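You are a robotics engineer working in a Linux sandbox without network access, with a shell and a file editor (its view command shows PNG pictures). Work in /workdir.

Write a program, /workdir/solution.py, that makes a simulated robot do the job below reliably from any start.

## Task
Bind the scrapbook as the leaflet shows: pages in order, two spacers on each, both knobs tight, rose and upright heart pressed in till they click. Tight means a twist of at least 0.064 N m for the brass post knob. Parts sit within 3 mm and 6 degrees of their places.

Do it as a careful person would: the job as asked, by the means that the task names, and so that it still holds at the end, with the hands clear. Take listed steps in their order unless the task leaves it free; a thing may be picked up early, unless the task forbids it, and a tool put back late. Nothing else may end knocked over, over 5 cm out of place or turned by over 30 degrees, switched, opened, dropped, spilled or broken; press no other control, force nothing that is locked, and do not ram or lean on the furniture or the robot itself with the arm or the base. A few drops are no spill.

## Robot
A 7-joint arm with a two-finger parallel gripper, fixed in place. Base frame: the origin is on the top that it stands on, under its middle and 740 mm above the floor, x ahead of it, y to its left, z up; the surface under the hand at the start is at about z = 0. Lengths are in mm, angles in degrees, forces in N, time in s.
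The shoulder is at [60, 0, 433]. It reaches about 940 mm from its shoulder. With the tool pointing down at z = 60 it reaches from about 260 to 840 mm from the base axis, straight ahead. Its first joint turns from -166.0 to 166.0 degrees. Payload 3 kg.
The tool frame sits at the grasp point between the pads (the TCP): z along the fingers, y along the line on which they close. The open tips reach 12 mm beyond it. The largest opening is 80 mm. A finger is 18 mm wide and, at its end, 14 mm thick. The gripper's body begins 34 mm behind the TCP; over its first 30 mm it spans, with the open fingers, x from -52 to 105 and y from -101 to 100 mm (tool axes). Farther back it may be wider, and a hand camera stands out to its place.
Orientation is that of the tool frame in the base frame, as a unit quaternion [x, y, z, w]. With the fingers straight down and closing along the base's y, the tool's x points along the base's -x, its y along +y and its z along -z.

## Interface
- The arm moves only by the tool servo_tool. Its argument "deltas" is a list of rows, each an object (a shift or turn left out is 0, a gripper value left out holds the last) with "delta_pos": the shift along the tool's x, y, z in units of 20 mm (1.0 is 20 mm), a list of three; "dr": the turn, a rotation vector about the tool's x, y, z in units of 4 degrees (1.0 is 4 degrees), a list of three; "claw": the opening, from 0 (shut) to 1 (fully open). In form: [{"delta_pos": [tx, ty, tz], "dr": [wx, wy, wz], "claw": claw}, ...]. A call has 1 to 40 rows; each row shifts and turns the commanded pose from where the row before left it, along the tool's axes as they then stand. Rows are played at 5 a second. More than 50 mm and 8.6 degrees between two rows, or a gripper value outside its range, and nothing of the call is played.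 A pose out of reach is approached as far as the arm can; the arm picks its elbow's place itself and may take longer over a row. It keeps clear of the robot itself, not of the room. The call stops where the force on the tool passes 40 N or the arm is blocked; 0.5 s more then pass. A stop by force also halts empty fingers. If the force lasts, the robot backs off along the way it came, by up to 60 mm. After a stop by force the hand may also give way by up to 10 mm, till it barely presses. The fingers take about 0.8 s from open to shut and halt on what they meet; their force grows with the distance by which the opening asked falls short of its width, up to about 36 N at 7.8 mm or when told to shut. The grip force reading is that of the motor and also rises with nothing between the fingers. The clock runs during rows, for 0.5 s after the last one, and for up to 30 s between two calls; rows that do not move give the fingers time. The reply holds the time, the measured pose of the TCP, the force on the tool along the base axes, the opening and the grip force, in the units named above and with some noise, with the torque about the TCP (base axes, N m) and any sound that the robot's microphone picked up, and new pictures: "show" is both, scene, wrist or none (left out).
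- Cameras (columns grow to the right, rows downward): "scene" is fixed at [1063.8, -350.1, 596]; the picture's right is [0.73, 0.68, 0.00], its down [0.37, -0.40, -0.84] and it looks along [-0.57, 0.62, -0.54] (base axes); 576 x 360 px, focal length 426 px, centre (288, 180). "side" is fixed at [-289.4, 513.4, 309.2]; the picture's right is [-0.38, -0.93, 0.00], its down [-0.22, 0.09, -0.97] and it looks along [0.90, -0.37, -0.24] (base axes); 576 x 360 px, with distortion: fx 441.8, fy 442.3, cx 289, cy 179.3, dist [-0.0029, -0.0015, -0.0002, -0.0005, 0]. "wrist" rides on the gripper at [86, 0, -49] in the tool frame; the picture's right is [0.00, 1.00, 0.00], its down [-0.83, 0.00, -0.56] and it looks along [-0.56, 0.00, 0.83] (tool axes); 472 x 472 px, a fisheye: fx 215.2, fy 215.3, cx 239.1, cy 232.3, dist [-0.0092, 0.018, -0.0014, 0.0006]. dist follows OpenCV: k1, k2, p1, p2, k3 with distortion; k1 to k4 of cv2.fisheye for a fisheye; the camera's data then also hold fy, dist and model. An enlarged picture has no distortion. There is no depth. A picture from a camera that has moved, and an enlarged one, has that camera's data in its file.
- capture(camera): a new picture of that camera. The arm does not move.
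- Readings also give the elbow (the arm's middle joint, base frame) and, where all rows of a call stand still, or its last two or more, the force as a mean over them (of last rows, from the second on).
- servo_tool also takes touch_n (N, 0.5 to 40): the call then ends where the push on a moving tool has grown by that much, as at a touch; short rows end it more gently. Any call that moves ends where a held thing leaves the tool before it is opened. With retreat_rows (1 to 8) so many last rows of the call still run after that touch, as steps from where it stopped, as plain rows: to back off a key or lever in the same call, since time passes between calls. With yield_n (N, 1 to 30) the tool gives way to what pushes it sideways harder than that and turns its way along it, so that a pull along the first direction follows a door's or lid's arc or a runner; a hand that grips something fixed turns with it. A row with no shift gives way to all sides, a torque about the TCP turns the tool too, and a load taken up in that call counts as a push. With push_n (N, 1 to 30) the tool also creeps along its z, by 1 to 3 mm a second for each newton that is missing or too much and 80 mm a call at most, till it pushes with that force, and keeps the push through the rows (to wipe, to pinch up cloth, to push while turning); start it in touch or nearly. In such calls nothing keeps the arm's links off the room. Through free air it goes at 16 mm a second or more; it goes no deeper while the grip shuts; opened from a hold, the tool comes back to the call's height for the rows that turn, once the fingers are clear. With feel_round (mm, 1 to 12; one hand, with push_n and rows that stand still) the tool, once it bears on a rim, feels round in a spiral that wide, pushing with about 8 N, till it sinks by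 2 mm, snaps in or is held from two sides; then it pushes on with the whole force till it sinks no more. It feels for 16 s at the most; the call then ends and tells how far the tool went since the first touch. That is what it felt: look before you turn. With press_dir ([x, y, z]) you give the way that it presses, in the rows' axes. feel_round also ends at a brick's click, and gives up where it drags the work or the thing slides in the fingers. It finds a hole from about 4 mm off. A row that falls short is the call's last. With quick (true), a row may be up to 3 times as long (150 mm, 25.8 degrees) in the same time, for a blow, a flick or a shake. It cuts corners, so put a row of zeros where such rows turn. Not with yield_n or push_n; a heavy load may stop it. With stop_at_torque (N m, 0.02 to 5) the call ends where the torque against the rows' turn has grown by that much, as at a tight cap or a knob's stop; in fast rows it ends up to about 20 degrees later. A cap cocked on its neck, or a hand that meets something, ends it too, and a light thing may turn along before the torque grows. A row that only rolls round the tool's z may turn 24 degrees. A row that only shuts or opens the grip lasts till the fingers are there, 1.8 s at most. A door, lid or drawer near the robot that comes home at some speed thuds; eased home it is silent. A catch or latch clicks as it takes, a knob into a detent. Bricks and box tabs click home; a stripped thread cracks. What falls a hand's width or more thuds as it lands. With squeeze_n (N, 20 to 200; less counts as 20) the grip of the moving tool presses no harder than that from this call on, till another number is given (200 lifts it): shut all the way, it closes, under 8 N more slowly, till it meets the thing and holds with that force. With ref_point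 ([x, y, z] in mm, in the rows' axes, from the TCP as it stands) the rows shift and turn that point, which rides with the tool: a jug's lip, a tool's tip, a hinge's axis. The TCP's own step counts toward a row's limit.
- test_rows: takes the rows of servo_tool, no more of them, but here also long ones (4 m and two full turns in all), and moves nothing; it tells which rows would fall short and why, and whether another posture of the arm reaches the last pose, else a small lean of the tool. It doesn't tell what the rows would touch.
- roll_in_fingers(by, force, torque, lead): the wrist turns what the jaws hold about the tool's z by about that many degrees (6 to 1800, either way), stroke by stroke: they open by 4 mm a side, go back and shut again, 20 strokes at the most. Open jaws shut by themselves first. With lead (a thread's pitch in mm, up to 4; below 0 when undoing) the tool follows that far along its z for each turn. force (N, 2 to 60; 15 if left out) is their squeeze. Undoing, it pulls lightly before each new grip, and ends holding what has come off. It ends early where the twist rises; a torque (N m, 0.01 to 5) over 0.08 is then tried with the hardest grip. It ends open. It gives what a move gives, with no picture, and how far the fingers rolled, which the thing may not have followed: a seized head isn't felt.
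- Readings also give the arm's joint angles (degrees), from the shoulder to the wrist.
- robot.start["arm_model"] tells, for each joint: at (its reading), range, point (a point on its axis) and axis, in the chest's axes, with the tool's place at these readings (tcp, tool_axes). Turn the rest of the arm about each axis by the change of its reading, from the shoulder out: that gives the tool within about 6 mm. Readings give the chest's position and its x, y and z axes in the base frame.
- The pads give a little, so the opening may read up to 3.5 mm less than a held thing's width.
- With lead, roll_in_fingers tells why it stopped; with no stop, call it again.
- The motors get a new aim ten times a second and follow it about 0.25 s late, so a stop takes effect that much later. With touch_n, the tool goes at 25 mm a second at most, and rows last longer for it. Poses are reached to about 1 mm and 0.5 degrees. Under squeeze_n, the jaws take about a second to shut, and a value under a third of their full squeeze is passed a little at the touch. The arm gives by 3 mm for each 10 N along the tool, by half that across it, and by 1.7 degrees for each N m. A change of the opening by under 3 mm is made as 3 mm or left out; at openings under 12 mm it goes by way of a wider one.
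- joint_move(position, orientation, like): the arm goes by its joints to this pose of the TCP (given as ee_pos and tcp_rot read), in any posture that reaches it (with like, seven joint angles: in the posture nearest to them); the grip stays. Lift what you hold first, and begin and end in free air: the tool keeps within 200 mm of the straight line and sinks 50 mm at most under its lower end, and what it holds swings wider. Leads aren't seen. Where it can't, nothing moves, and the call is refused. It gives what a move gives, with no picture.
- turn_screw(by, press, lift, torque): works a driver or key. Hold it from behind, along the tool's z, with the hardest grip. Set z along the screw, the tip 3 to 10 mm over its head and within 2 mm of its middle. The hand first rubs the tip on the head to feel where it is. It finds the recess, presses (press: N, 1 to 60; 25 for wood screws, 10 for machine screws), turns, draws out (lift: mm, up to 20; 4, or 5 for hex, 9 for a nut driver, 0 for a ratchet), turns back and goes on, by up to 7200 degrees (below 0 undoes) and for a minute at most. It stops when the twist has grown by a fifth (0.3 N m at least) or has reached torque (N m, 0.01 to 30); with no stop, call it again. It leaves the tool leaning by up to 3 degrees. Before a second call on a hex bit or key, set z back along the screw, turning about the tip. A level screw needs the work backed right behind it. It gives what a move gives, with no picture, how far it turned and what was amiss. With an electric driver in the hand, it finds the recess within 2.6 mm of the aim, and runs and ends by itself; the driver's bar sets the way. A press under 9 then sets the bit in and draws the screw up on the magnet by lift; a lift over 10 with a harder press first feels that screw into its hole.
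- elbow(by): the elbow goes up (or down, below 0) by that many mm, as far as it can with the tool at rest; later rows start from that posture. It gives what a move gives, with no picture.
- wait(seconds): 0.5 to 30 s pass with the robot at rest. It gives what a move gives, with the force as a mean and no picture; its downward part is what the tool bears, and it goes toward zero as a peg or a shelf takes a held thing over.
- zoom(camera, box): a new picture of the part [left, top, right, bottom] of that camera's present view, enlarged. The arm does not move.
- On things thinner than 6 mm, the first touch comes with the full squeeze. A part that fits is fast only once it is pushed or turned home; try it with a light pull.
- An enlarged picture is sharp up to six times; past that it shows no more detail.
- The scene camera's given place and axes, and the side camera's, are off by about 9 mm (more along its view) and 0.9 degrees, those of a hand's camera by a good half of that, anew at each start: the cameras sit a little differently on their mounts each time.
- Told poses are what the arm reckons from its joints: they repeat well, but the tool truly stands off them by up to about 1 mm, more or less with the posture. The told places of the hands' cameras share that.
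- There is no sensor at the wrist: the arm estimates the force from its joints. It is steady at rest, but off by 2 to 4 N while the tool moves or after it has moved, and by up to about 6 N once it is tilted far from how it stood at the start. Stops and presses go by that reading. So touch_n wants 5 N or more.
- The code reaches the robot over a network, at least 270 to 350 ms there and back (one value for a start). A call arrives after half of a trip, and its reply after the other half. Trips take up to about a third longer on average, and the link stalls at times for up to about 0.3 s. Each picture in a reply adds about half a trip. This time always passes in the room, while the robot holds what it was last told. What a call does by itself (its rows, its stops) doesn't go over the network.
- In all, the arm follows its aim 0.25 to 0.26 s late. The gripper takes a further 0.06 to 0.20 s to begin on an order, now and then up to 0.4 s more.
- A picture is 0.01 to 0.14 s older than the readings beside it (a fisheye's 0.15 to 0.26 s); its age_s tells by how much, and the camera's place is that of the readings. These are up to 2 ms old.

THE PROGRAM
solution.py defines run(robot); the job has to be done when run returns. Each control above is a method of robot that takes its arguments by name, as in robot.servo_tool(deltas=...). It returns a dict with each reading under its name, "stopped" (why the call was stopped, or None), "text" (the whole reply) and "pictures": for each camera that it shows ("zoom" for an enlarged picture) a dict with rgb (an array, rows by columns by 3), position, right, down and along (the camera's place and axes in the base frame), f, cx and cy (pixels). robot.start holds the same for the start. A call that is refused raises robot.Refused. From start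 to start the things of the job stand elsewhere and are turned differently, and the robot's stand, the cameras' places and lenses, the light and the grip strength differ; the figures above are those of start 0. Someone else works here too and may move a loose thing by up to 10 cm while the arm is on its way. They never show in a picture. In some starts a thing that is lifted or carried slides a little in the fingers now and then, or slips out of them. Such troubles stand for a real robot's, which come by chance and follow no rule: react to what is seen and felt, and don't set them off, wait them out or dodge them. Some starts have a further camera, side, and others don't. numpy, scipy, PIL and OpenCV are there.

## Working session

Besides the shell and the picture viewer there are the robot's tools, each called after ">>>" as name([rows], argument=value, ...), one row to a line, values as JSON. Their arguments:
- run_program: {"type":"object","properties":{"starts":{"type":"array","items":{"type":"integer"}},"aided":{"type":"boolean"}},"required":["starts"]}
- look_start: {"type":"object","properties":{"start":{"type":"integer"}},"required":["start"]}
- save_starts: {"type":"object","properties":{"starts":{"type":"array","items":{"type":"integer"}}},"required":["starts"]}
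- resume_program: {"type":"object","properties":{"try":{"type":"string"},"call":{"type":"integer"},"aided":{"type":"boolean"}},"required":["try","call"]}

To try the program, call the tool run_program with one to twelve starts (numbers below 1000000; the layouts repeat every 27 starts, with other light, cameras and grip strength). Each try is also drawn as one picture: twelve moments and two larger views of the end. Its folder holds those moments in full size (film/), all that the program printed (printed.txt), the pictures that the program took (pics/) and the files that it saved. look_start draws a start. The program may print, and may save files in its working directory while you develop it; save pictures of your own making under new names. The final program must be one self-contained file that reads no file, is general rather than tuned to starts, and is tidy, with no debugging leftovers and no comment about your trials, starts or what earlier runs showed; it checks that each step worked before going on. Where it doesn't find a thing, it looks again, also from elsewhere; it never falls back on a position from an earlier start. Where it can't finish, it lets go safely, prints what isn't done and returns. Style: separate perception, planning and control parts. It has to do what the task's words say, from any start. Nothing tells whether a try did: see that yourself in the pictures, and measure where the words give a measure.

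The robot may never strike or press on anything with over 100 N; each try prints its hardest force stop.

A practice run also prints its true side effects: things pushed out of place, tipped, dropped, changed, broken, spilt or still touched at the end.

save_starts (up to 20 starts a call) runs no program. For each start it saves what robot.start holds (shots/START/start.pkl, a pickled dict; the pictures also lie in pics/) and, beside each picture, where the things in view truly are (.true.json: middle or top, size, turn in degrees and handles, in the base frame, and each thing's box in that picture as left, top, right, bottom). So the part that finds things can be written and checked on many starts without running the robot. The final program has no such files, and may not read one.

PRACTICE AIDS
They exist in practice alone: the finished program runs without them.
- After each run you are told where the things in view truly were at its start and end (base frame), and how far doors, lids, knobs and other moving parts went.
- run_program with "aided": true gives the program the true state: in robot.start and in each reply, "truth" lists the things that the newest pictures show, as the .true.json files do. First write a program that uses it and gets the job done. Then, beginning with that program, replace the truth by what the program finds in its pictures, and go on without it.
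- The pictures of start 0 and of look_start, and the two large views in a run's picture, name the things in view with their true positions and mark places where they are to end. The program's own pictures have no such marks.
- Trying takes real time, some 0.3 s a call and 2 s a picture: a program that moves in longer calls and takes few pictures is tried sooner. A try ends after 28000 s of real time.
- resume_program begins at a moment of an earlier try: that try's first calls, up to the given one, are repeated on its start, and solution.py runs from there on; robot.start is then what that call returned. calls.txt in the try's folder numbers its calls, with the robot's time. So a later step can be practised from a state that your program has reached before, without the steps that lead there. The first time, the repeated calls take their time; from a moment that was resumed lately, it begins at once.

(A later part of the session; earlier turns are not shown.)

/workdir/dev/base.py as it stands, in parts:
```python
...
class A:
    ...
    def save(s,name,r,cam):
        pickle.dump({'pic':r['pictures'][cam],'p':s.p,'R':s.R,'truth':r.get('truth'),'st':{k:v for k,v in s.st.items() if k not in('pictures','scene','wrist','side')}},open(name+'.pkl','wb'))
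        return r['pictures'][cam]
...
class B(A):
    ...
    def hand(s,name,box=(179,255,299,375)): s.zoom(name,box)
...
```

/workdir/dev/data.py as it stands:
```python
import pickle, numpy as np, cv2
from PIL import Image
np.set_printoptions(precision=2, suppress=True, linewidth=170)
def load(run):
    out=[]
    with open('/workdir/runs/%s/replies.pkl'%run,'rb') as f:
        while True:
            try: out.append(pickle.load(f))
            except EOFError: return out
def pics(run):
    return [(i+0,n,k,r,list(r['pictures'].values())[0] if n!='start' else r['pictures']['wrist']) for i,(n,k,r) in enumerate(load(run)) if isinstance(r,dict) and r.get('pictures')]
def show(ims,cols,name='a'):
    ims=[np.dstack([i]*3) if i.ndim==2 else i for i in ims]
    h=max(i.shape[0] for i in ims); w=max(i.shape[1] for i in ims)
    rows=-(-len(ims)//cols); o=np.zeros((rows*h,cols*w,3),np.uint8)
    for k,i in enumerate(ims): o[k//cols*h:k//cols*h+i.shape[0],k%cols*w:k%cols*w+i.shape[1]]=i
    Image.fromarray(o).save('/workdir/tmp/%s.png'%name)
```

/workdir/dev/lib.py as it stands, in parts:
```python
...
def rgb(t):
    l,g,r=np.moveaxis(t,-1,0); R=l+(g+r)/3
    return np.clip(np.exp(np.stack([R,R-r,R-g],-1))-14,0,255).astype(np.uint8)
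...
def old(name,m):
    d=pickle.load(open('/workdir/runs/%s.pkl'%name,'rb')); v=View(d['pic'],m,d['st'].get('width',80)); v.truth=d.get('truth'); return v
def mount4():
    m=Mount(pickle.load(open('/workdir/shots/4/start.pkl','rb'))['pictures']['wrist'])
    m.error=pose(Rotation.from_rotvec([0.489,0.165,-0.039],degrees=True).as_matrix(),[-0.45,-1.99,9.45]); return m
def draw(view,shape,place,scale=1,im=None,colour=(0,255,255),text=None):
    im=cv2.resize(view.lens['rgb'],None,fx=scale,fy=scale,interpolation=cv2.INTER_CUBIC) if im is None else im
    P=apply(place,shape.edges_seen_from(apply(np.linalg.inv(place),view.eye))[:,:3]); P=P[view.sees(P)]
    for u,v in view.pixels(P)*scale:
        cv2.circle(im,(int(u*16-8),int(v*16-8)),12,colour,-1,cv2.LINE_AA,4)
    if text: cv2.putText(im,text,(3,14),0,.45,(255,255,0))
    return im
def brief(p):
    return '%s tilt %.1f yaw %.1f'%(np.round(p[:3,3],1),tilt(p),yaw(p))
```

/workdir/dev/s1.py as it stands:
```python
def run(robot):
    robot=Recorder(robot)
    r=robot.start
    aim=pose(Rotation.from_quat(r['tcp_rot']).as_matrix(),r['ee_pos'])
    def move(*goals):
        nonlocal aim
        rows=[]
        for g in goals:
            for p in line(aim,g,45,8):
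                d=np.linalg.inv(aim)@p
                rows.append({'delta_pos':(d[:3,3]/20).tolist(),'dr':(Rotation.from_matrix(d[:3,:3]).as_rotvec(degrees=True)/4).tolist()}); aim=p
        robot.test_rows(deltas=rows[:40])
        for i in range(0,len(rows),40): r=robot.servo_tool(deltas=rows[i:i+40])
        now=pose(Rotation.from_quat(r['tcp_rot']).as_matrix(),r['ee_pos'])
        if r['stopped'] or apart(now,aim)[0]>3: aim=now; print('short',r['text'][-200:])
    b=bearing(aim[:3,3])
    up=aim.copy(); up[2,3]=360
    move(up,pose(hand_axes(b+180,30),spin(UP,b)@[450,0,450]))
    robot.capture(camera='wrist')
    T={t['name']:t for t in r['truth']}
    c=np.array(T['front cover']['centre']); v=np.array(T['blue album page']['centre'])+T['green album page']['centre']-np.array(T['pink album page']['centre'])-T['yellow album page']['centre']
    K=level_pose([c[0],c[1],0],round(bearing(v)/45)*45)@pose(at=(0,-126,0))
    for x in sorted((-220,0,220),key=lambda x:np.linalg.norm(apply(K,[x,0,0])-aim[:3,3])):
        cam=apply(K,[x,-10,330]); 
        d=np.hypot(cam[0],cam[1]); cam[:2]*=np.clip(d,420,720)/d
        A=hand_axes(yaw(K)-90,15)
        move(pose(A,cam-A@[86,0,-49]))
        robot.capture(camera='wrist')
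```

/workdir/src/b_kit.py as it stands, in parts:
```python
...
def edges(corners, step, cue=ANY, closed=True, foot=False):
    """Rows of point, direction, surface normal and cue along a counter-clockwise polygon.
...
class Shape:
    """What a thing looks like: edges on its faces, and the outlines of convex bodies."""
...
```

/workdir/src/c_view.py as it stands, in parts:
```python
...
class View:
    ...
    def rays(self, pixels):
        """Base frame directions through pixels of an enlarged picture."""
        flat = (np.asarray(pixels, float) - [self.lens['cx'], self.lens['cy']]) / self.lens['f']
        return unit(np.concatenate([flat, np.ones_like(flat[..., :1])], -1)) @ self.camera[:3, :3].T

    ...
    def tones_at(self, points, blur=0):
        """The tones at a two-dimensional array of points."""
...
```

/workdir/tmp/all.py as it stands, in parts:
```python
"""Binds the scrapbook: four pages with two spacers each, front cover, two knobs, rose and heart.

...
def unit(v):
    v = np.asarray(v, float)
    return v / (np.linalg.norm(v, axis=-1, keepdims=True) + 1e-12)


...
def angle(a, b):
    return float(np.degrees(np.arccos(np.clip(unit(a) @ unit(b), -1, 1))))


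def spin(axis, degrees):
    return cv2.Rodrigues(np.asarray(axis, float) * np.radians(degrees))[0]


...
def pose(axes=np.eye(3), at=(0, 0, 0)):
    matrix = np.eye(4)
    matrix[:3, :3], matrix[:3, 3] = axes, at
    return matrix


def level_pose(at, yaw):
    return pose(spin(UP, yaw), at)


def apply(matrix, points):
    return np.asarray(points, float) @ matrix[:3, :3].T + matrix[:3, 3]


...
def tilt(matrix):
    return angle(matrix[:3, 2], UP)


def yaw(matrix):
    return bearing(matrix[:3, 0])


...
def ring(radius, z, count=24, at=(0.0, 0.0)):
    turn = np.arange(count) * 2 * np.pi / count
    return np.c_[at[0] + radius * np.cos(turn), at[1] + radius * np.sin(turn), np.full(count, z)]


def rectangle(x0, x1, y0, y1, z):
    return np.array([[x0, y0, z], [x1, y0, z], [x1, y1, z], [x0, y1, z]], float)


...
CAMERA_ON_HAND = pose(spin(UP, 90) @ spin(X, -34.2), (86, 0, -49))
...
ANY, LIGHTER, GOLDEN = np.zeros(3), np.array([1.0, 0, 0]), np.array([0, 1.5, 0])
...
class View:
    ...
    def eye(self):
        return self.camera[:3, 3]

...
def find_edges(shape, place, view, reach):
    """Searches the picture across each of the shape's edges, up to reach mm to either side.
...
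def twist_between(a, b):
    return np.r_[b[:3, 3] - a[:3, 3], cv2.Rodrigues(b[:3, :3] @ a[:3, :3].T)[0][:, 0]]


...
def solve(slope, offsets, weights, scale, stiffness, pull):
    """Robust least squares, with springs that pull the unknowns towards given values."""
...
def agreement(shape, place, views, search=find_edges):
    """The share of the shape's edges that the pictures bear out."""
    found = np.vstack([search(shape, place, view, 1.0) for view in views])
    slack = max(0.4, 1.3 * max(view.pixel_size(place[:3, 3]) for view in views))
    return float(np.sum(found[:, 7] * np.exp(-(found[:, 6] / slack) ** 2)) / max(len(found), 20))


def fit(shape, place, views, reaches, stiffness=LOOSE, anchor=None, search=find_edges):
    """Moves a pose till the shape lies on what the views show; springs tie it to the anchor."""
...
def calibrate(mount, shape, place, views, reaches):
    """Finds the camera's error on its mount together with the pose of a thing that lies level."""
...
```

View /workdir/tmp/a.png

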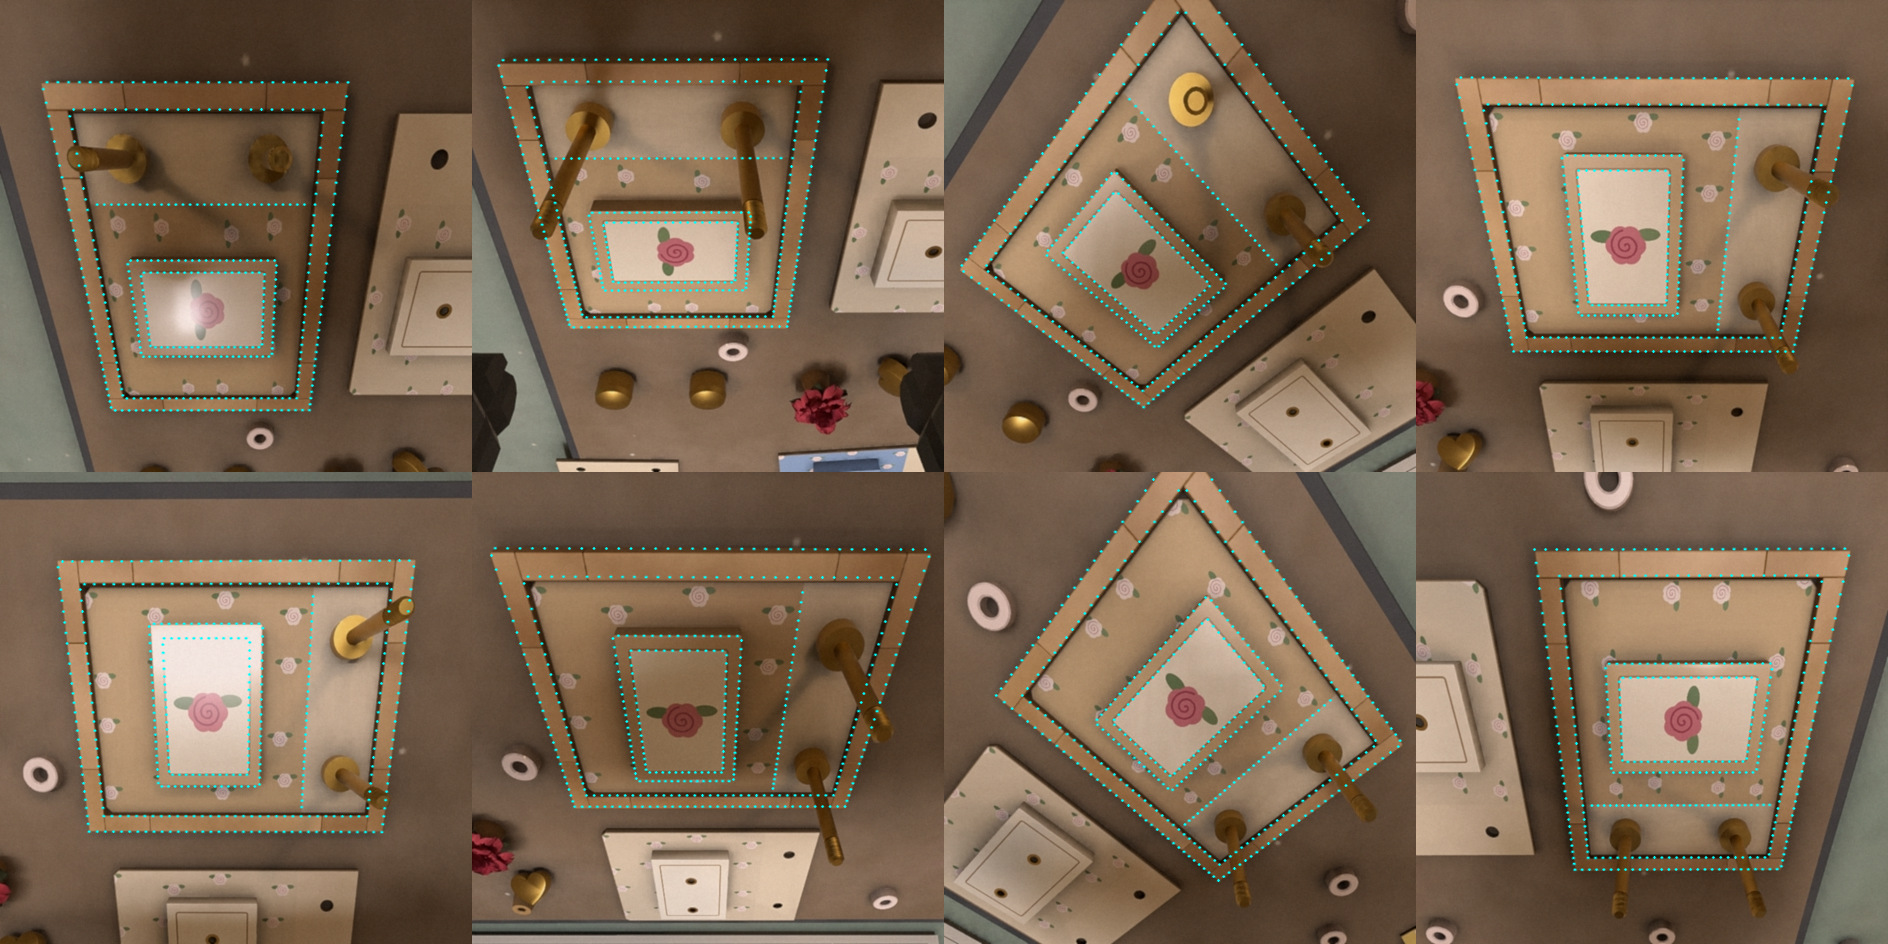

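```bash
cd /workdir/dev && cat >> lib.py <<'EOF'
def family_report(fam,P,V,reach=1.0):
  for n,rows in fam.items():
    sh=rows if isinstance(rows,Shape) else Shape([rows])
    Ps=P if isinstance(P,list) else [P]*len(V)
    fs=[find_edges(sh,p,v,reach) for p,v in zip(Ps,V)]
    f=np.vstack(fs); ac=np.vstack([a[:,3:6]@p[:3,:3] for a,p in zip(fs,Ps)])
    out=[]
    for name,sel in (('+x',ac[:,0]>0),('-x',ac[:,0]<0),('+y',ac[:,1]>0),('-y',ac[:,1]<0)):
        out.append(sel*ac[:,0 if 'x' in name else 1])
    A=np.c_[np.array(out).T,ac[:,2]]
    st=solve(A,f[:,6],f[:,7],0.2,np.eye(5)*1,np.zeros(5)); r=f[:,6]-A@st
    print('%8s'%n,'d(+x,-x,+y,-y,z)',st,'res',np.median(abs(r)).round(2),'distinct',f[:,7].mean().round(2))
EOF
cat > m1.py <<'EOF'
from lib import *
m=mount4()
V=[old('006_start4/c%d'%i,m) for i in range(10)]
post=lambda y: np.vstack([ring(3,14,at=(0,y)),ring(3,65,at=(0,y)),ring(2,66,at=(0,y))])
fam={'card':edges(rectangle(42.2,77.8,-27.7,27.7,12),3,LIGHTER),
'block':edges(rectangle(37,83,-33,33,12),3),
'outer':edges(rectangle(-23.8,119.8,-56.8,56.8,6),4),
'inner':edges(rectangle(-15.8,111.8,-48.8,48.8,6),4,-LIGHTER),
'spine':edges([[16,-46,4],[16,46,4]],3,closed=False),
}
sh=Shape(fam.values(),[post(28),post(-28)],GOLDEN,2)
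fam['p+']=Shape([],[post(28)],GOLDEN,1);fam['p-']=Shape([],[post(-28)],GOLDEN,1)
P=level_pose([522,195,11],0)
P=calibrate(m,sh,P,V,(3,2,1.5,1,1,1)); print(brief(P),twist_between(np.eye(4),m.error)*[1,1,1,57.3,57.3,57.3],agreement(sh,P,V))
family_report(fam,P,V)
Ps=[fit(sh,P,[v],(1,1,1)) for v in V]
for v,p in zip(V,Ps): print(twist_between(P,p)*[1,1,1,57.3,57.3,57.3],round(yaw(v.hand)),round(tilt(v.hand)),round(agreement(sh,p,[v]),2))
family_report(fam,Ps,V)
for sel in ((0,3,7),(0,3,7,1),(2,6,8),(1,5,9)):
    m.error=np.eye(4); W=[V[i] for i in sel]
    Q=calibrate(m,sh,level_pose([524,192,11],1),W,(8,8,6,4,3,2,1.5,1,1,1)); print(sel,brief(Q),twist_between(np.eye(4),m.error)*[1,1,1,57.3,57.3,57.3],agreement(sh,Q,W), apply(np.linalg.inv(CAMERA_ON_HAND@m.error),[0,0,0]))
EOF
python m1.py
```

```text
[522.2 194.9  11.1] tilt 0.0 yaw 0.1 [-0.57 -1.79  8.34  0.5   0.19 -0.03] 0.8322651160529657
    card d(+x,-x,+y,-y,z) [-0.08  0.25 -0.2   0.08  0.01] res 0.09 distinct 0.9
   block d(+x,-x,+y,-y,z) [-0.1   0.1  -0.08  0.14 -0.47] res 0.1 distinct 0.87
   outer d(+x,-x,+y,-y,z) [-0.27  0.22 -0.21  0.25  0.68] res 0.08 distinct 0.95
   inner d(+x,-x,+y,-y,z) [ 0.04 -0.08 -0.   -0.06  0.07] res 0.09 distinct 0.95
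   spine d(+x,-x,+y,-y,z) [ 0.02  0.   -0.   -0.    0.03] res 0.11 distinct 0.87
      p+ d(+x,-x,+y,-y,z) [-0.23  0.01 -0.26  0.36  0.23] res 0.25 distinct 0.87
      p- d(+x,-x,+y,-y,z) [-0.16 -0.13 -0.29  0.32  0.21] res 0.23 distinct 0.91
[-0.03 -0.06 -0.13  0.12 -0.06  0.01] 180 180 0.88
[ 0.19 -0.05  0.14  0.11 -0.13  0.  ] 180 180 0.69
[ 0.16  0.07 -0.1   0.13 -0.09 -0.02] -135 180 0.88
[ 0.06 -0.16  0.13  0.07  0.16 -0.  ] -90 180 0.86
[-0.14 -0.01  0.12  0.    0.16 -0.  ] -90 165 0.82
[-0.12 -0.08  0.38  0.12  0.15  0.06] -90 165 0.81
[-0.14 -0.07  0.02  0.03  0.3   0.05] -45 180 0.85
[-0.15  0.02 -0.03 -0.16  0.23  0.01] 0 180 0.86
[ 0.13  0.05 -0.45 -0.1   0.25  0.  ] 0 180 0.85
[-0.07  0.14 -0.22  0.01  0.27  0.03] 0 165 0.83
    card d(+x,-x,+y,-y,z) [-0.1   0.2  -0.15  0.07 -0.14] res 0.04 distinct 0.9
   block d(+x,-x,+y,-y,z) [-0.12  0.06 -0.04  0.12 -0.56] res 0.07 distinct 0.86
   outer d(+x,-x,+y,-y,z) [-0.15  0.14 -0.1   0.16  0.42] res 0.04 distinct 0.95
   inner d(+x,-x,+y,-y,z) [ 0.12 -0.12  0.06 -0.11 -0.11] res 0.04 distinct 0.95
   spine d(+x,-x,+y,-y,z) [-0.03  0.   -0.   -0.   -0.2 ] res 0.03 distinct 0.87
      p+ d(+x,-x,+y,-y,z) [-0.34  0.04 -0.24  0.31  0.43] res 0.2 distinct 0.87
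      p- d(+x,-x,+y,-y,z) [-0.07 -0.11 -0.31  0.33  0.48] res 0.21 distinct 0.9
(0, 3, 7) [522.3 194.2  11. ] tilt 0.0 yaw 0.7 [-0.74 -1.39  8.46  0.62  0.44 -0.63] 0.8699433829716318 [-0.38 45.85 79.91]
(0, 3, 7, 1) [522.1 194.9  11. ] tilt 0.0 yaw 0.0 [-0.17 -1.34  8.63  0.65  0.08 -0.03] 0.824311662462056 [ 0.04 45.84 79.72]
(2, 6, 8) [522.1 195.3  11. ] tilt 0.0 yaw -0.5 [-0.03 -2.24  8.15  0.39 -0.14  0.49] 0.8552991489040037 [ 0.62 46.38 80.39]
(1, 5, 9) [522.4 194.7  11. ] tilt 0.0 yaw 0.5 [-1.21 -1.44  8.57  0.63  0.43 -0.41] 0.7885761300495876 [ 0.29 45.91 79.8 ]
```

```bash
cd /workdir/dev && sed -i 's/\[0.489,0.165,-0.039\],degrees=True).as_matrix(),\[-0.45,-1.99,9.45\]/[0.5,0.19,-0.03],degrees=True).as_matrix(),[-0.5,-1.75,8.3]/' lib.py && cat > m2.py <<'EOF'
from lib import *
m=mount4()
T={t['name']:t for t in old('007_start4/y0',m).truth}; 
for n in T:
    if 'page' in n or 'cover' in n: print(n,T[n])
t=2.4
fam={'card':edges(rectangle(42.35,77.65,-27.65,27.65,t+8),3,LIGHTER),
'block':edges(rectangle(37,83,-33,33,t+8),3),
'bfoot':edges(rectangle(37,83,-33,33,t),3,foot=True),
'plate':edges(rectangle(-12,108,-45,45,t),3),
'pfoot':edges(rectangle(-12,108,-45,45,0),3,foot=True),
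'spine':edges([[16,-44,t],[16,44,t]],3,closed=False),
'h+':edges(ring(3.45,t,at=(0,28)),1.5,-LIGHTER),'h-':edges(ring(3.45,t,at=(0,-28)),1.5,-LIGHTER),
}
sh=Shape(fam.values())
V=[old('007_start4/y%d'%i,m) for i in range(3)]
c=T['yellow album page']['centre']
P=fit(sh,level_pose([c[0]-54,c[1],11],0),V,(4,3,2,1,1,1)); print(brief(P))
Ps=[fit(sh,P,[v],(1,1,1)) for v in V]
for v,p in zip(V,Ps): print(twist_between(P,p)*[1,1,1,57.3,57.3,57.3],round(agreement(sh,p,[v]),2))
family_report(fam,P,V)
ims=[draw(v,sh,P) for v in V]
v=old('009_start4/pg1',m); Q=fit(sh,level_pose(v.hand[:3,3]+[-60,0,-15.6],0),[v],(3,2,1,1,.6,.6)); print(brief(np.linalg.inv(v.hand)@Q),brief(Q),agreement(sh,Q,[v])); ims.append(draw(v,sh,Q))
t=4
def line_pair(x0,x1,y,z,w): return np.vstack([edges(rectangle(x0,x1,-y,y,z),3,LIGHTER),edges(rectangle(x0-w,x1+w,-y-w,y+w,z),3,-LIGHTER)])
fam={'card':edges(rectangle(42.35,77.65,-27.65,27.65,t+8),3,LIGHTER),
'block':edges(rectangle(37,83,-33,33,t+8),3),
'bfoot':edges(rectangle(37,83,-33,33,t),3,foot=True),
'plate':edges(rectangle(-15,111,-48,48,t),3),
'pfoot':edges(rectangle(-15,111,-48,48,0),3,foot=True),
'h+':edges(ring(3.45,t,at=(0,28)),1.5,-LIGHTER),'h-':edges(ring(3.45,t,at=(0,-28)),1.5,-LIGHTER),
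's+':edges(ring(2.2,t+8,at=(60,21.5)),1.5,-LIGHTER),'s-':edges(ring(2.2,t+8,at=(60,-12)),1.5,-LIGHTER),
'r+':edges(ring(3.8,t+8,at=(60,21.5)),1.5,GOLDEN),'r-':edges(ring(3.8,t+8,at=(60,-12)),1.5,GOLDEN),
}
sh=Shape(fam.values())
V=[old('006_start4/cov%d'%i,m) for i in range(2)]+[old('006_start4/c6',m)]
c=T['front cover']['centre']
P=fit(sh,level_pose([c[0]-48,c[1],11],0),V,(4,3,2,1,1,1)); print(brief(P))
Ps=[fit(sh,P,[v],(1,1,1)) for v in V]
for v,p in zip(V,Ps): print(twist_between(P,p)*[1,1,1,57.3,57.3,57.3],round(agreement(sh,p,[v]),2))
family_report(fam,P,V)
ims+=[draw(v,sh,P) for v in V]
show(ims,4)
EOF
python m2.py
```

```text
Traceback (most recent call last):
  File "/workdir/dev/m2.py", line 3, in <module>
    T={t['name']:t for t in old('007_start4/y0',m).truth};
                            ^^^^^^^^^^^^^^^^^^^^^^^^^^^^
TypeError: 'NoneType' object is not iterable
```

View /workdir/tmp/a.png

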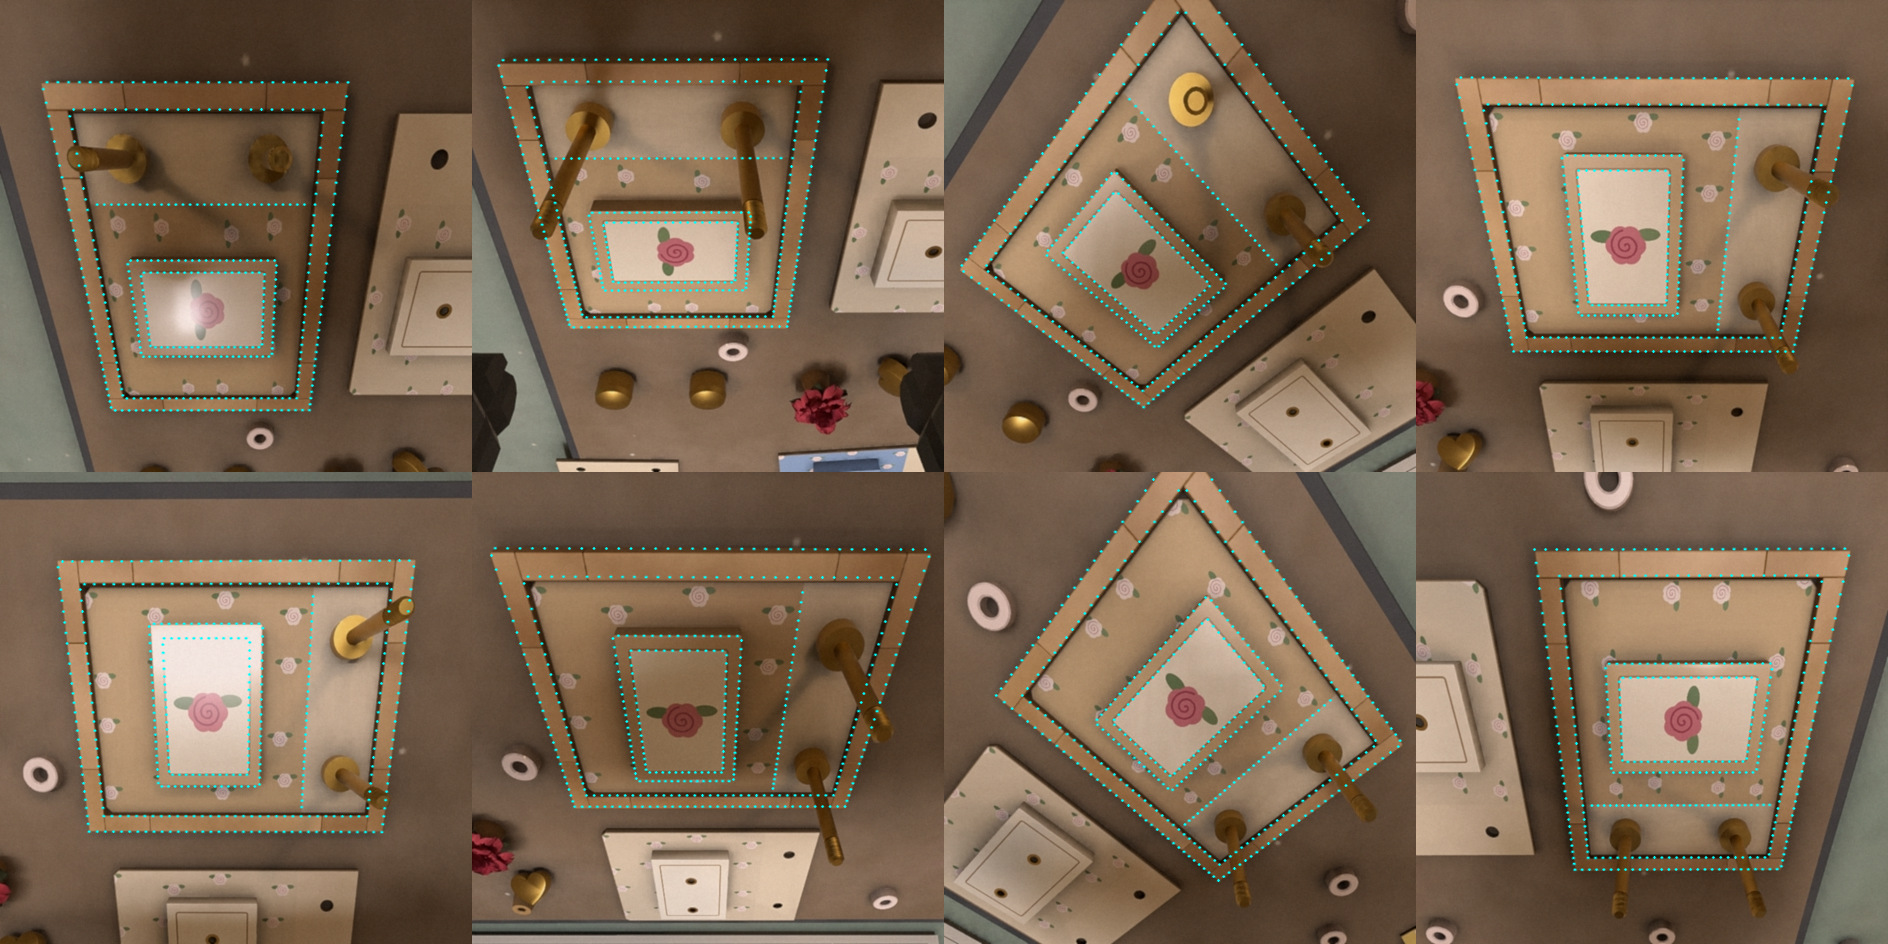

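```bash
cd /workdir/dev && cat >> lib.py <<'EOF'
import json
def truth_of(start):
    out={}
    for f in sorted(glob.glob('/workdir/shots/%d/pics/*.true.json'%start)):
        d=json.load(open(f)); d=d['things'] if isinstance(d,dict) and 'things' in d else d
        for t in d:
            if 'centre' in t: out[(t['name'],tuple(t['centre']))]=t
    return list(out.values())
EOF
sed -i "s/old('007_start4\/y0',m).truth/truth_of(4)/" m2.py && sed -i "s/if 'page' in n or 'cover' in n: print(n,T\[n\])/print(n,T[n]['centre'],T[n].get('turn'))/" m2.py && python m2.py
```

```text
pink album page [314.0, 311.0, 16.0] None
pearl spacer [329.0, 398.0, 4.0] None
green album page [868.0, 141.0, 16.0] None
yellow album page [314.0, 183.0, 16.0] None
blue album page [831.0, 320.0, 16.0] None
front cover [570.0, 321.0, 17.0] None
brass post knob [698.0, 210.0, 19.0] None
red paper rose [699.0, 275.0, 28.0] None
[260.8 182.4  11.3] tilt 0.2 yaw 0.1
[-0.11 -0.12 -0.59  0.15  0.42  0.02] 0.89
[-0.55 -0.11 -0.59  0.13  0.18 -0.  ] 0.83
[-0.24  0.53  0.5   0.11  0.12 -0.06] 0.77
    card d(+x,-x,+y,-y,z) [ 0.02  0.18 -0.22 -0.04  0.18] res 0.08 distinct 0.93
   block d(+x,-x,+y,-y,z) [ 0.04  0.03 -0.18  0.1   0.02] res 0.18 distinct 0.82
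   bfoot d(+x,-x,+y,-y,z) [-0.11 -0.    0.    0.01  0.08] res 0.07 distinct 0.91
   plate d(+x,-x,+y,-y,z) [-0.07  0.34 -0.45  0.34  0.27] res 0.09 distinct 0.94
   pfoot d(+x,-x,+y,-y,z) [ 0.14 -0.   -0.   -0.01 -0.08] res 0.26 distinct 0.84
   spine d(+x,-x,+y,-y,z) [ 0.05  0.   -0.   -0.   -0.01] res 0.14 distinct 0.95
      h+ d(+x,-x,+y,-y,z) [-0.07  0.28 -0.13  0.02  0.16] res 0.06 distinct 0.88
      h- d(+x,-x,+y,-y,z) [ 0.1   0.3  -0.19  0.    0.2 ] res 0.09 distinct 0.99
[60.  -0.2 15.9] tilt 180.0 yaw 179.9 [522.9 195.2  80.4] tilt 0.1 yaw 0.0 0.8005719917333166
[522.  321.   10.8] tilt 0.2 yaw 0.1
[ 0.07 -0.11 -0.41  0.18  0.33 -0.02] 0.91
[ 0.01  0.05  0.04 -0.04  0.13  0.06] 0.89
[-0.35  0.4  -0.38  0.41  0.15  0.13] 0.83
    card d(+x,-x,+y,-y,z) [-0.03  0.23 -0.45  0.17  0.38] res 0.12 distinct 0.87
   block d(+x,-x,+y,-y,z) [-0.01  0.01 -0.12 -0.21  0.16] res 0.12 distinct 0.93
   bfoot d(+x,-x,+y,-y,z) [0.   0.   0.   0.03 0.05] res 0.1 distinct 0.93
   plate d(+x,-x,+y,-y,z) [-0.21  0.16 -0.27  0.08  0.2 ] res 0.07 distinct 0.98
   pfoot d(+x,-x,+y,-y,z) [ 0.   -0.    0.    0.09 -0.21] res 0.04 distinct 0.93
      h+ d(+x,-x,+y,-y,z) [-0.16  0.17 -0.18  0.14  0.35] res 0.07 distinct 1.0
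      h- d(+x,-x,+y,-y,z) [-0.19  0.08 -0.23  0.03  0.21] res 0.09 distinct 1.0
      s+ d(+x,-x,+y,-y,z) [-0.09 -0.01 -0.3  -0.15  0.16] res 0.1 distinct 0.99
      s- d(+x,-x,+y,-y,z) [ 0.1   0.08  0.08 -0.02  0.35] res 0.09 distinct 0.99
      r+ d(+x,-x,+y,-y,z) [-0.14  0.29 -0.68 -0.27  0.3 ] res 0.09 distinct 0.97
      r- d(+x,-x,+y,-y,z) [-0.2   0.24 -0.14  0.22  0.18] res 0.1 distinct 0.96
```

```bash
cd /workdir/dev && python -c "
from lib import *
m=mount4()
ims=[]
for i in range(4):
    v=old('006_start4/h%d'%i,m); im=np.clip((v.lens['rgb']/255.)**0.7*300,0,255).astype(np.uint8); im=cv2.resize(im,None,fx=1.9,fy=1.9,interpolation=cv2.INTER_CUBIC)
    for k in range(0,472,50):
        cv2.putText(im,str(k),(int(k*1.9),10),0,.4,(0,255,255)); cv2.putText(im,str(k),(0,int(k*1.9)),0,.4,(0,255,255))
        for j in range(0,472,50): cv2.circle(im,(int(k*1.9),int(j*1.9)),1,(0,255,255),-1)
    ims.append(im)
show(ims,2)
"
```

```text
(no output)
```

View /workdir/tmp/a.png

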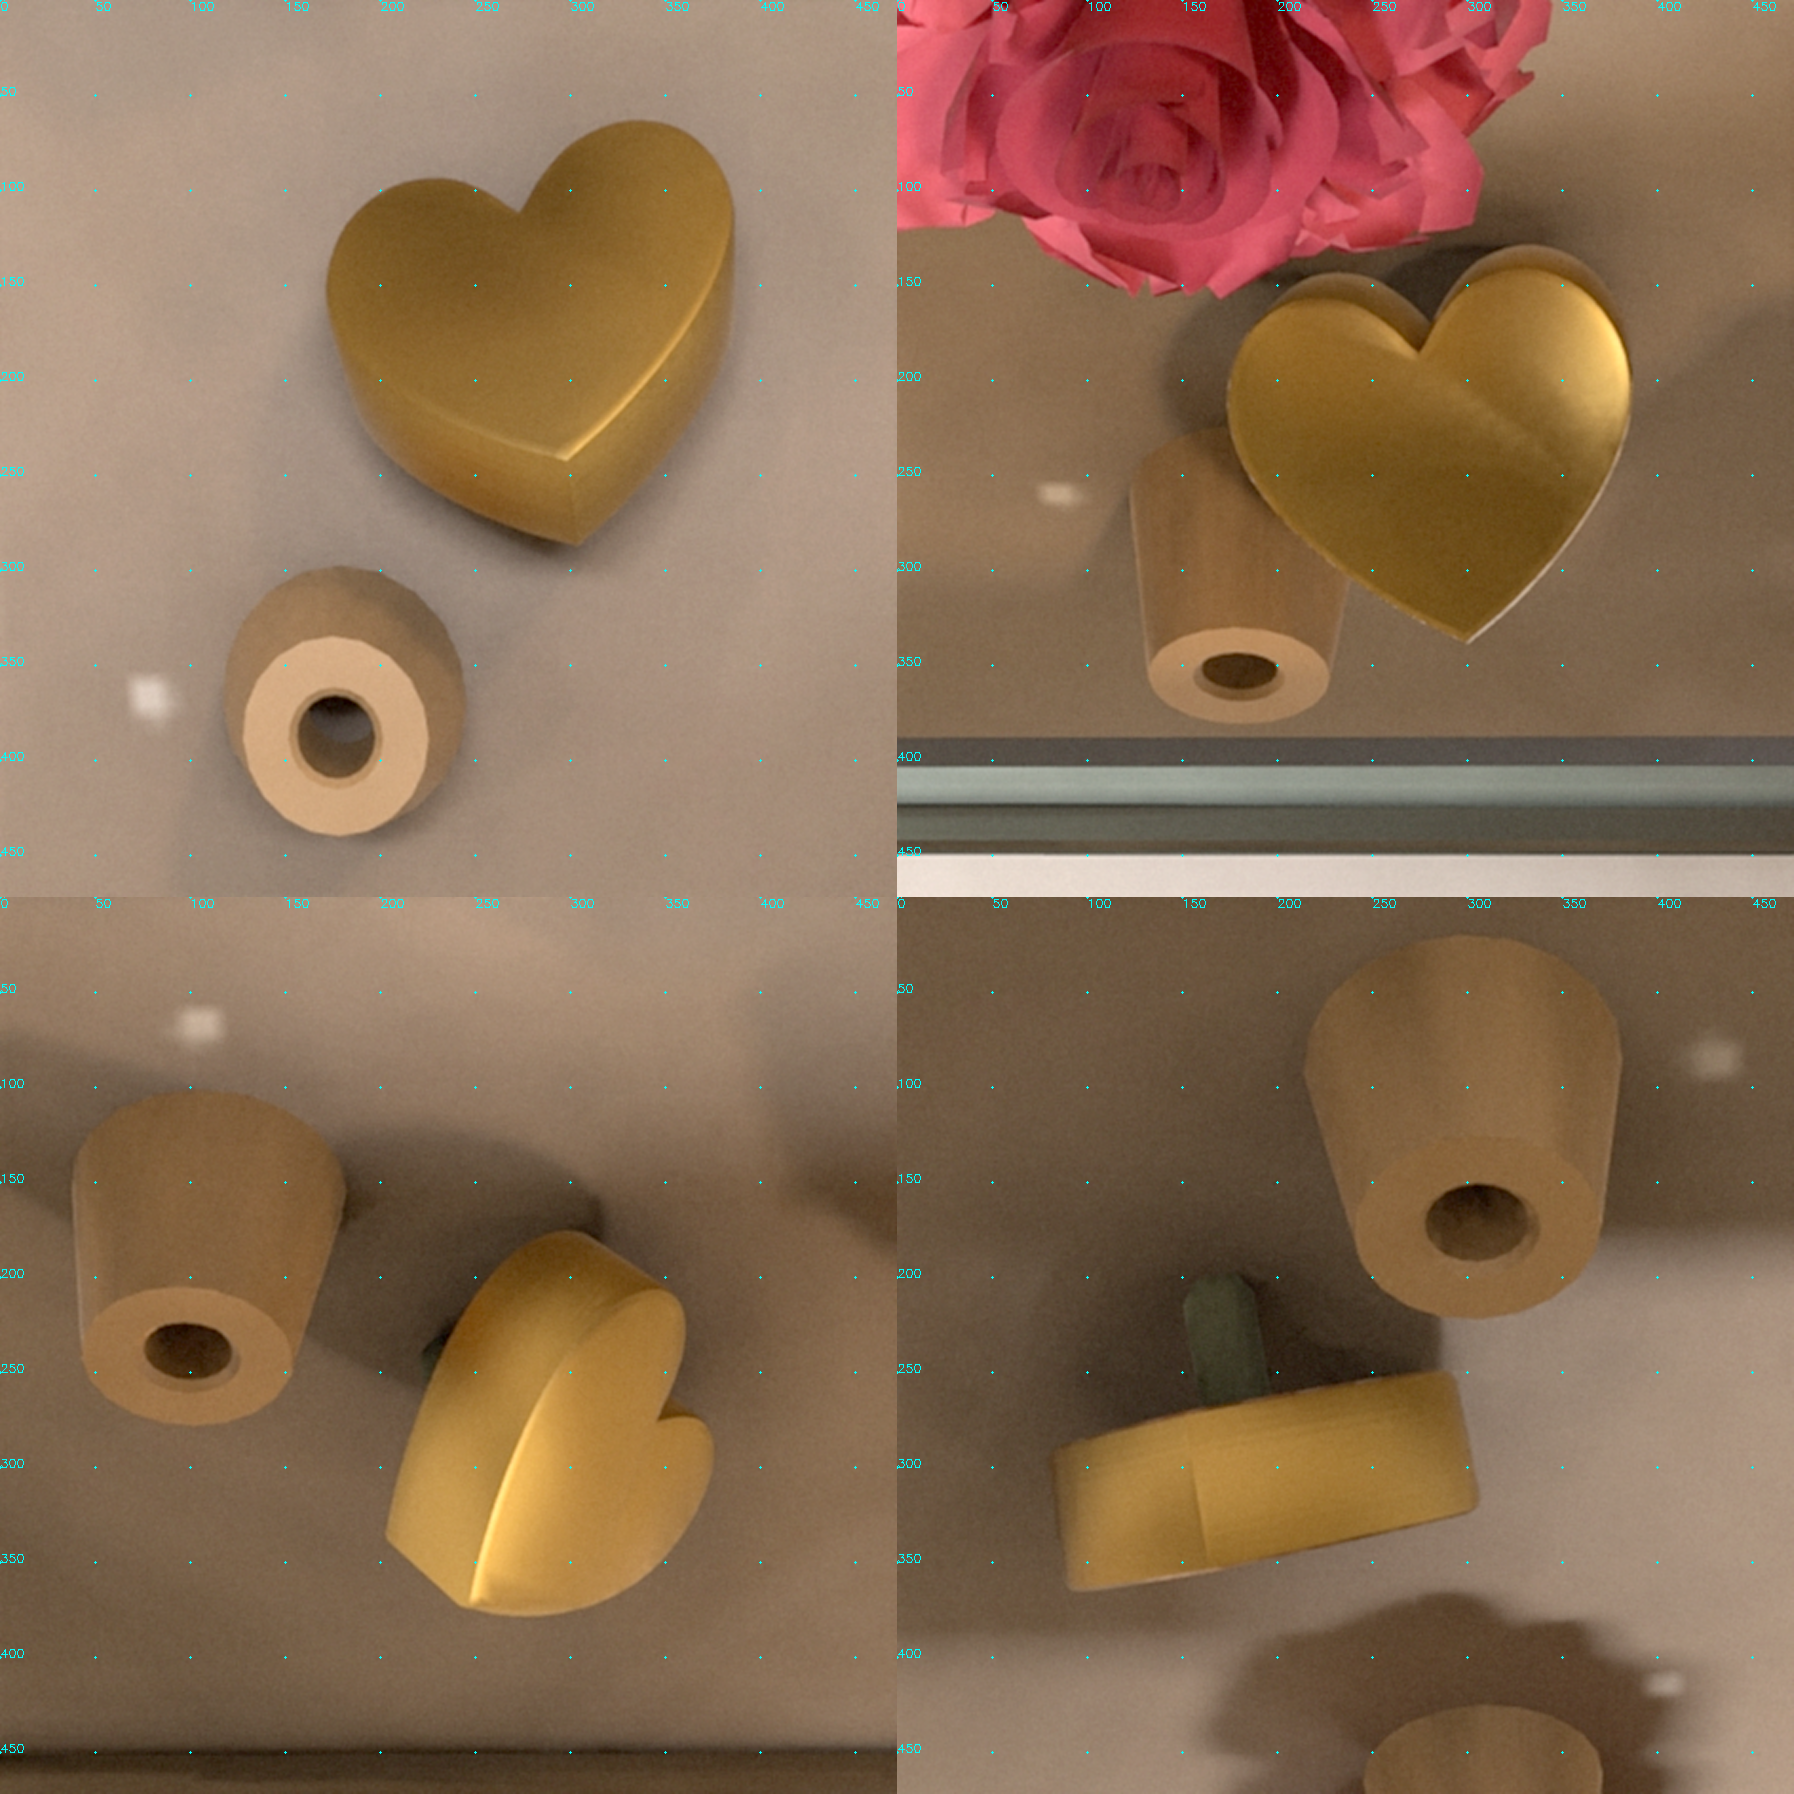

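```bash
cd /workdir/dev && cat >> lib.py <<'EOF'
def tri(V,px):
    A=np.zeros((3,3)); b=np.zeros(3)
    for v,p in zip(V,px):
        if p is None: continue
        r=v.rays(p); M=np.eye(3)-np.outer(r,r); A+=M; b+=M@v.eye
    return np.linalg.solve(A,b)
def flat(v,frame,xr,yr,res=20,grid=2,gain=True):
    xs,ys=np.meshgrid(np.arange(*xr,1/res),np.arange(yr[1],yr[0],-1/res))
    im=rgb(v.tones_at(apply(frame,np.dstack([xs,ys,0*xs]))))
    if gain: im=np.clip((im/255.)**0.7*300,0,255).astype(np.uint8)
    for x in np.arange(np.ceil(xr[0]/grid)*grid,xr[1],grid):
        cv2.putText(im,'%g'%x,(int((x-xr[0])*res),10),0,.35,(0,255,255))
        for y in np.arange(np.ceil(yr[0]/grid)*grid,yr[1],grid):
            cv2.circle(im,(int((x-xr[0])*res),int((yr[1]-y)*res)),1,(0,255,255),-1); cv2.putText(im,'%g'%y,(0,int((yr[1]-y)*res)),0,.35,(0,255,255))
    return im
EOF
cat > m3.py <<'EOF'
from lib import *
m=mount4()
V=[old('006_start4/h%d'%i,m) for i in range(4)]
f=lambda *l:[None if p is None else (np.array(p)-[897*(i%2),897*(i//2)])/1.9 for i,p in enumerate(l)]
tip=tri(V,f((566,459),(1468,641),(470,1606),(1207,1567)))
low=tri(V,f((580,543),None,(386,1535),(1187,1422)))
notch=tri(V,f((520,213),(1421,354),(658,1418),None))
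pin=tri(V,f(None,None,(432,1352),(1218,1287)))
print(tip,low,notch,pin,np.linalg.norm(tip-low),np.linalg.norm(tip-notch))
z=unit(tip-low); y=unit(notch-tip); print(angle(z,y)); z=unit(z-y*(z@y)); x=np.cross(y,z)
F=pose(np.array([x,y,z]).T,tip+12*y); print(brief(F), apply(np.linalg.inv(F),pin)); np.save('/workdir/tmp/F.npy',F)
st=tri(V,f((336,736),(1238,675),(189,1356),(1479,1226))); print('stand',st)
show([flat(V[1],F,(-15,15),(-15,15),25),flat(V[0],F,(-15,15),(-15,15),25),flat(V[3],F@pose(spin(X,90)),(-15,15),(-24,6),25),flat(V[0],pose(at=st),(-15,15),(-15,15),25)],2)
EOF
python m3.py
```

```text
[683.91 323.95  30.47] [682.8  328.83  25.03] [686.73 312.01  19.67] [683.47 325.97  11.98] 7.388212573088398 16.344451868422457
88.70639008098576
[686.  315.2  22.5] tilt 41.3 yaw -167.0 [  0.05  -1.34 -15.24]
stand [698.24 340.11  23.87]
```

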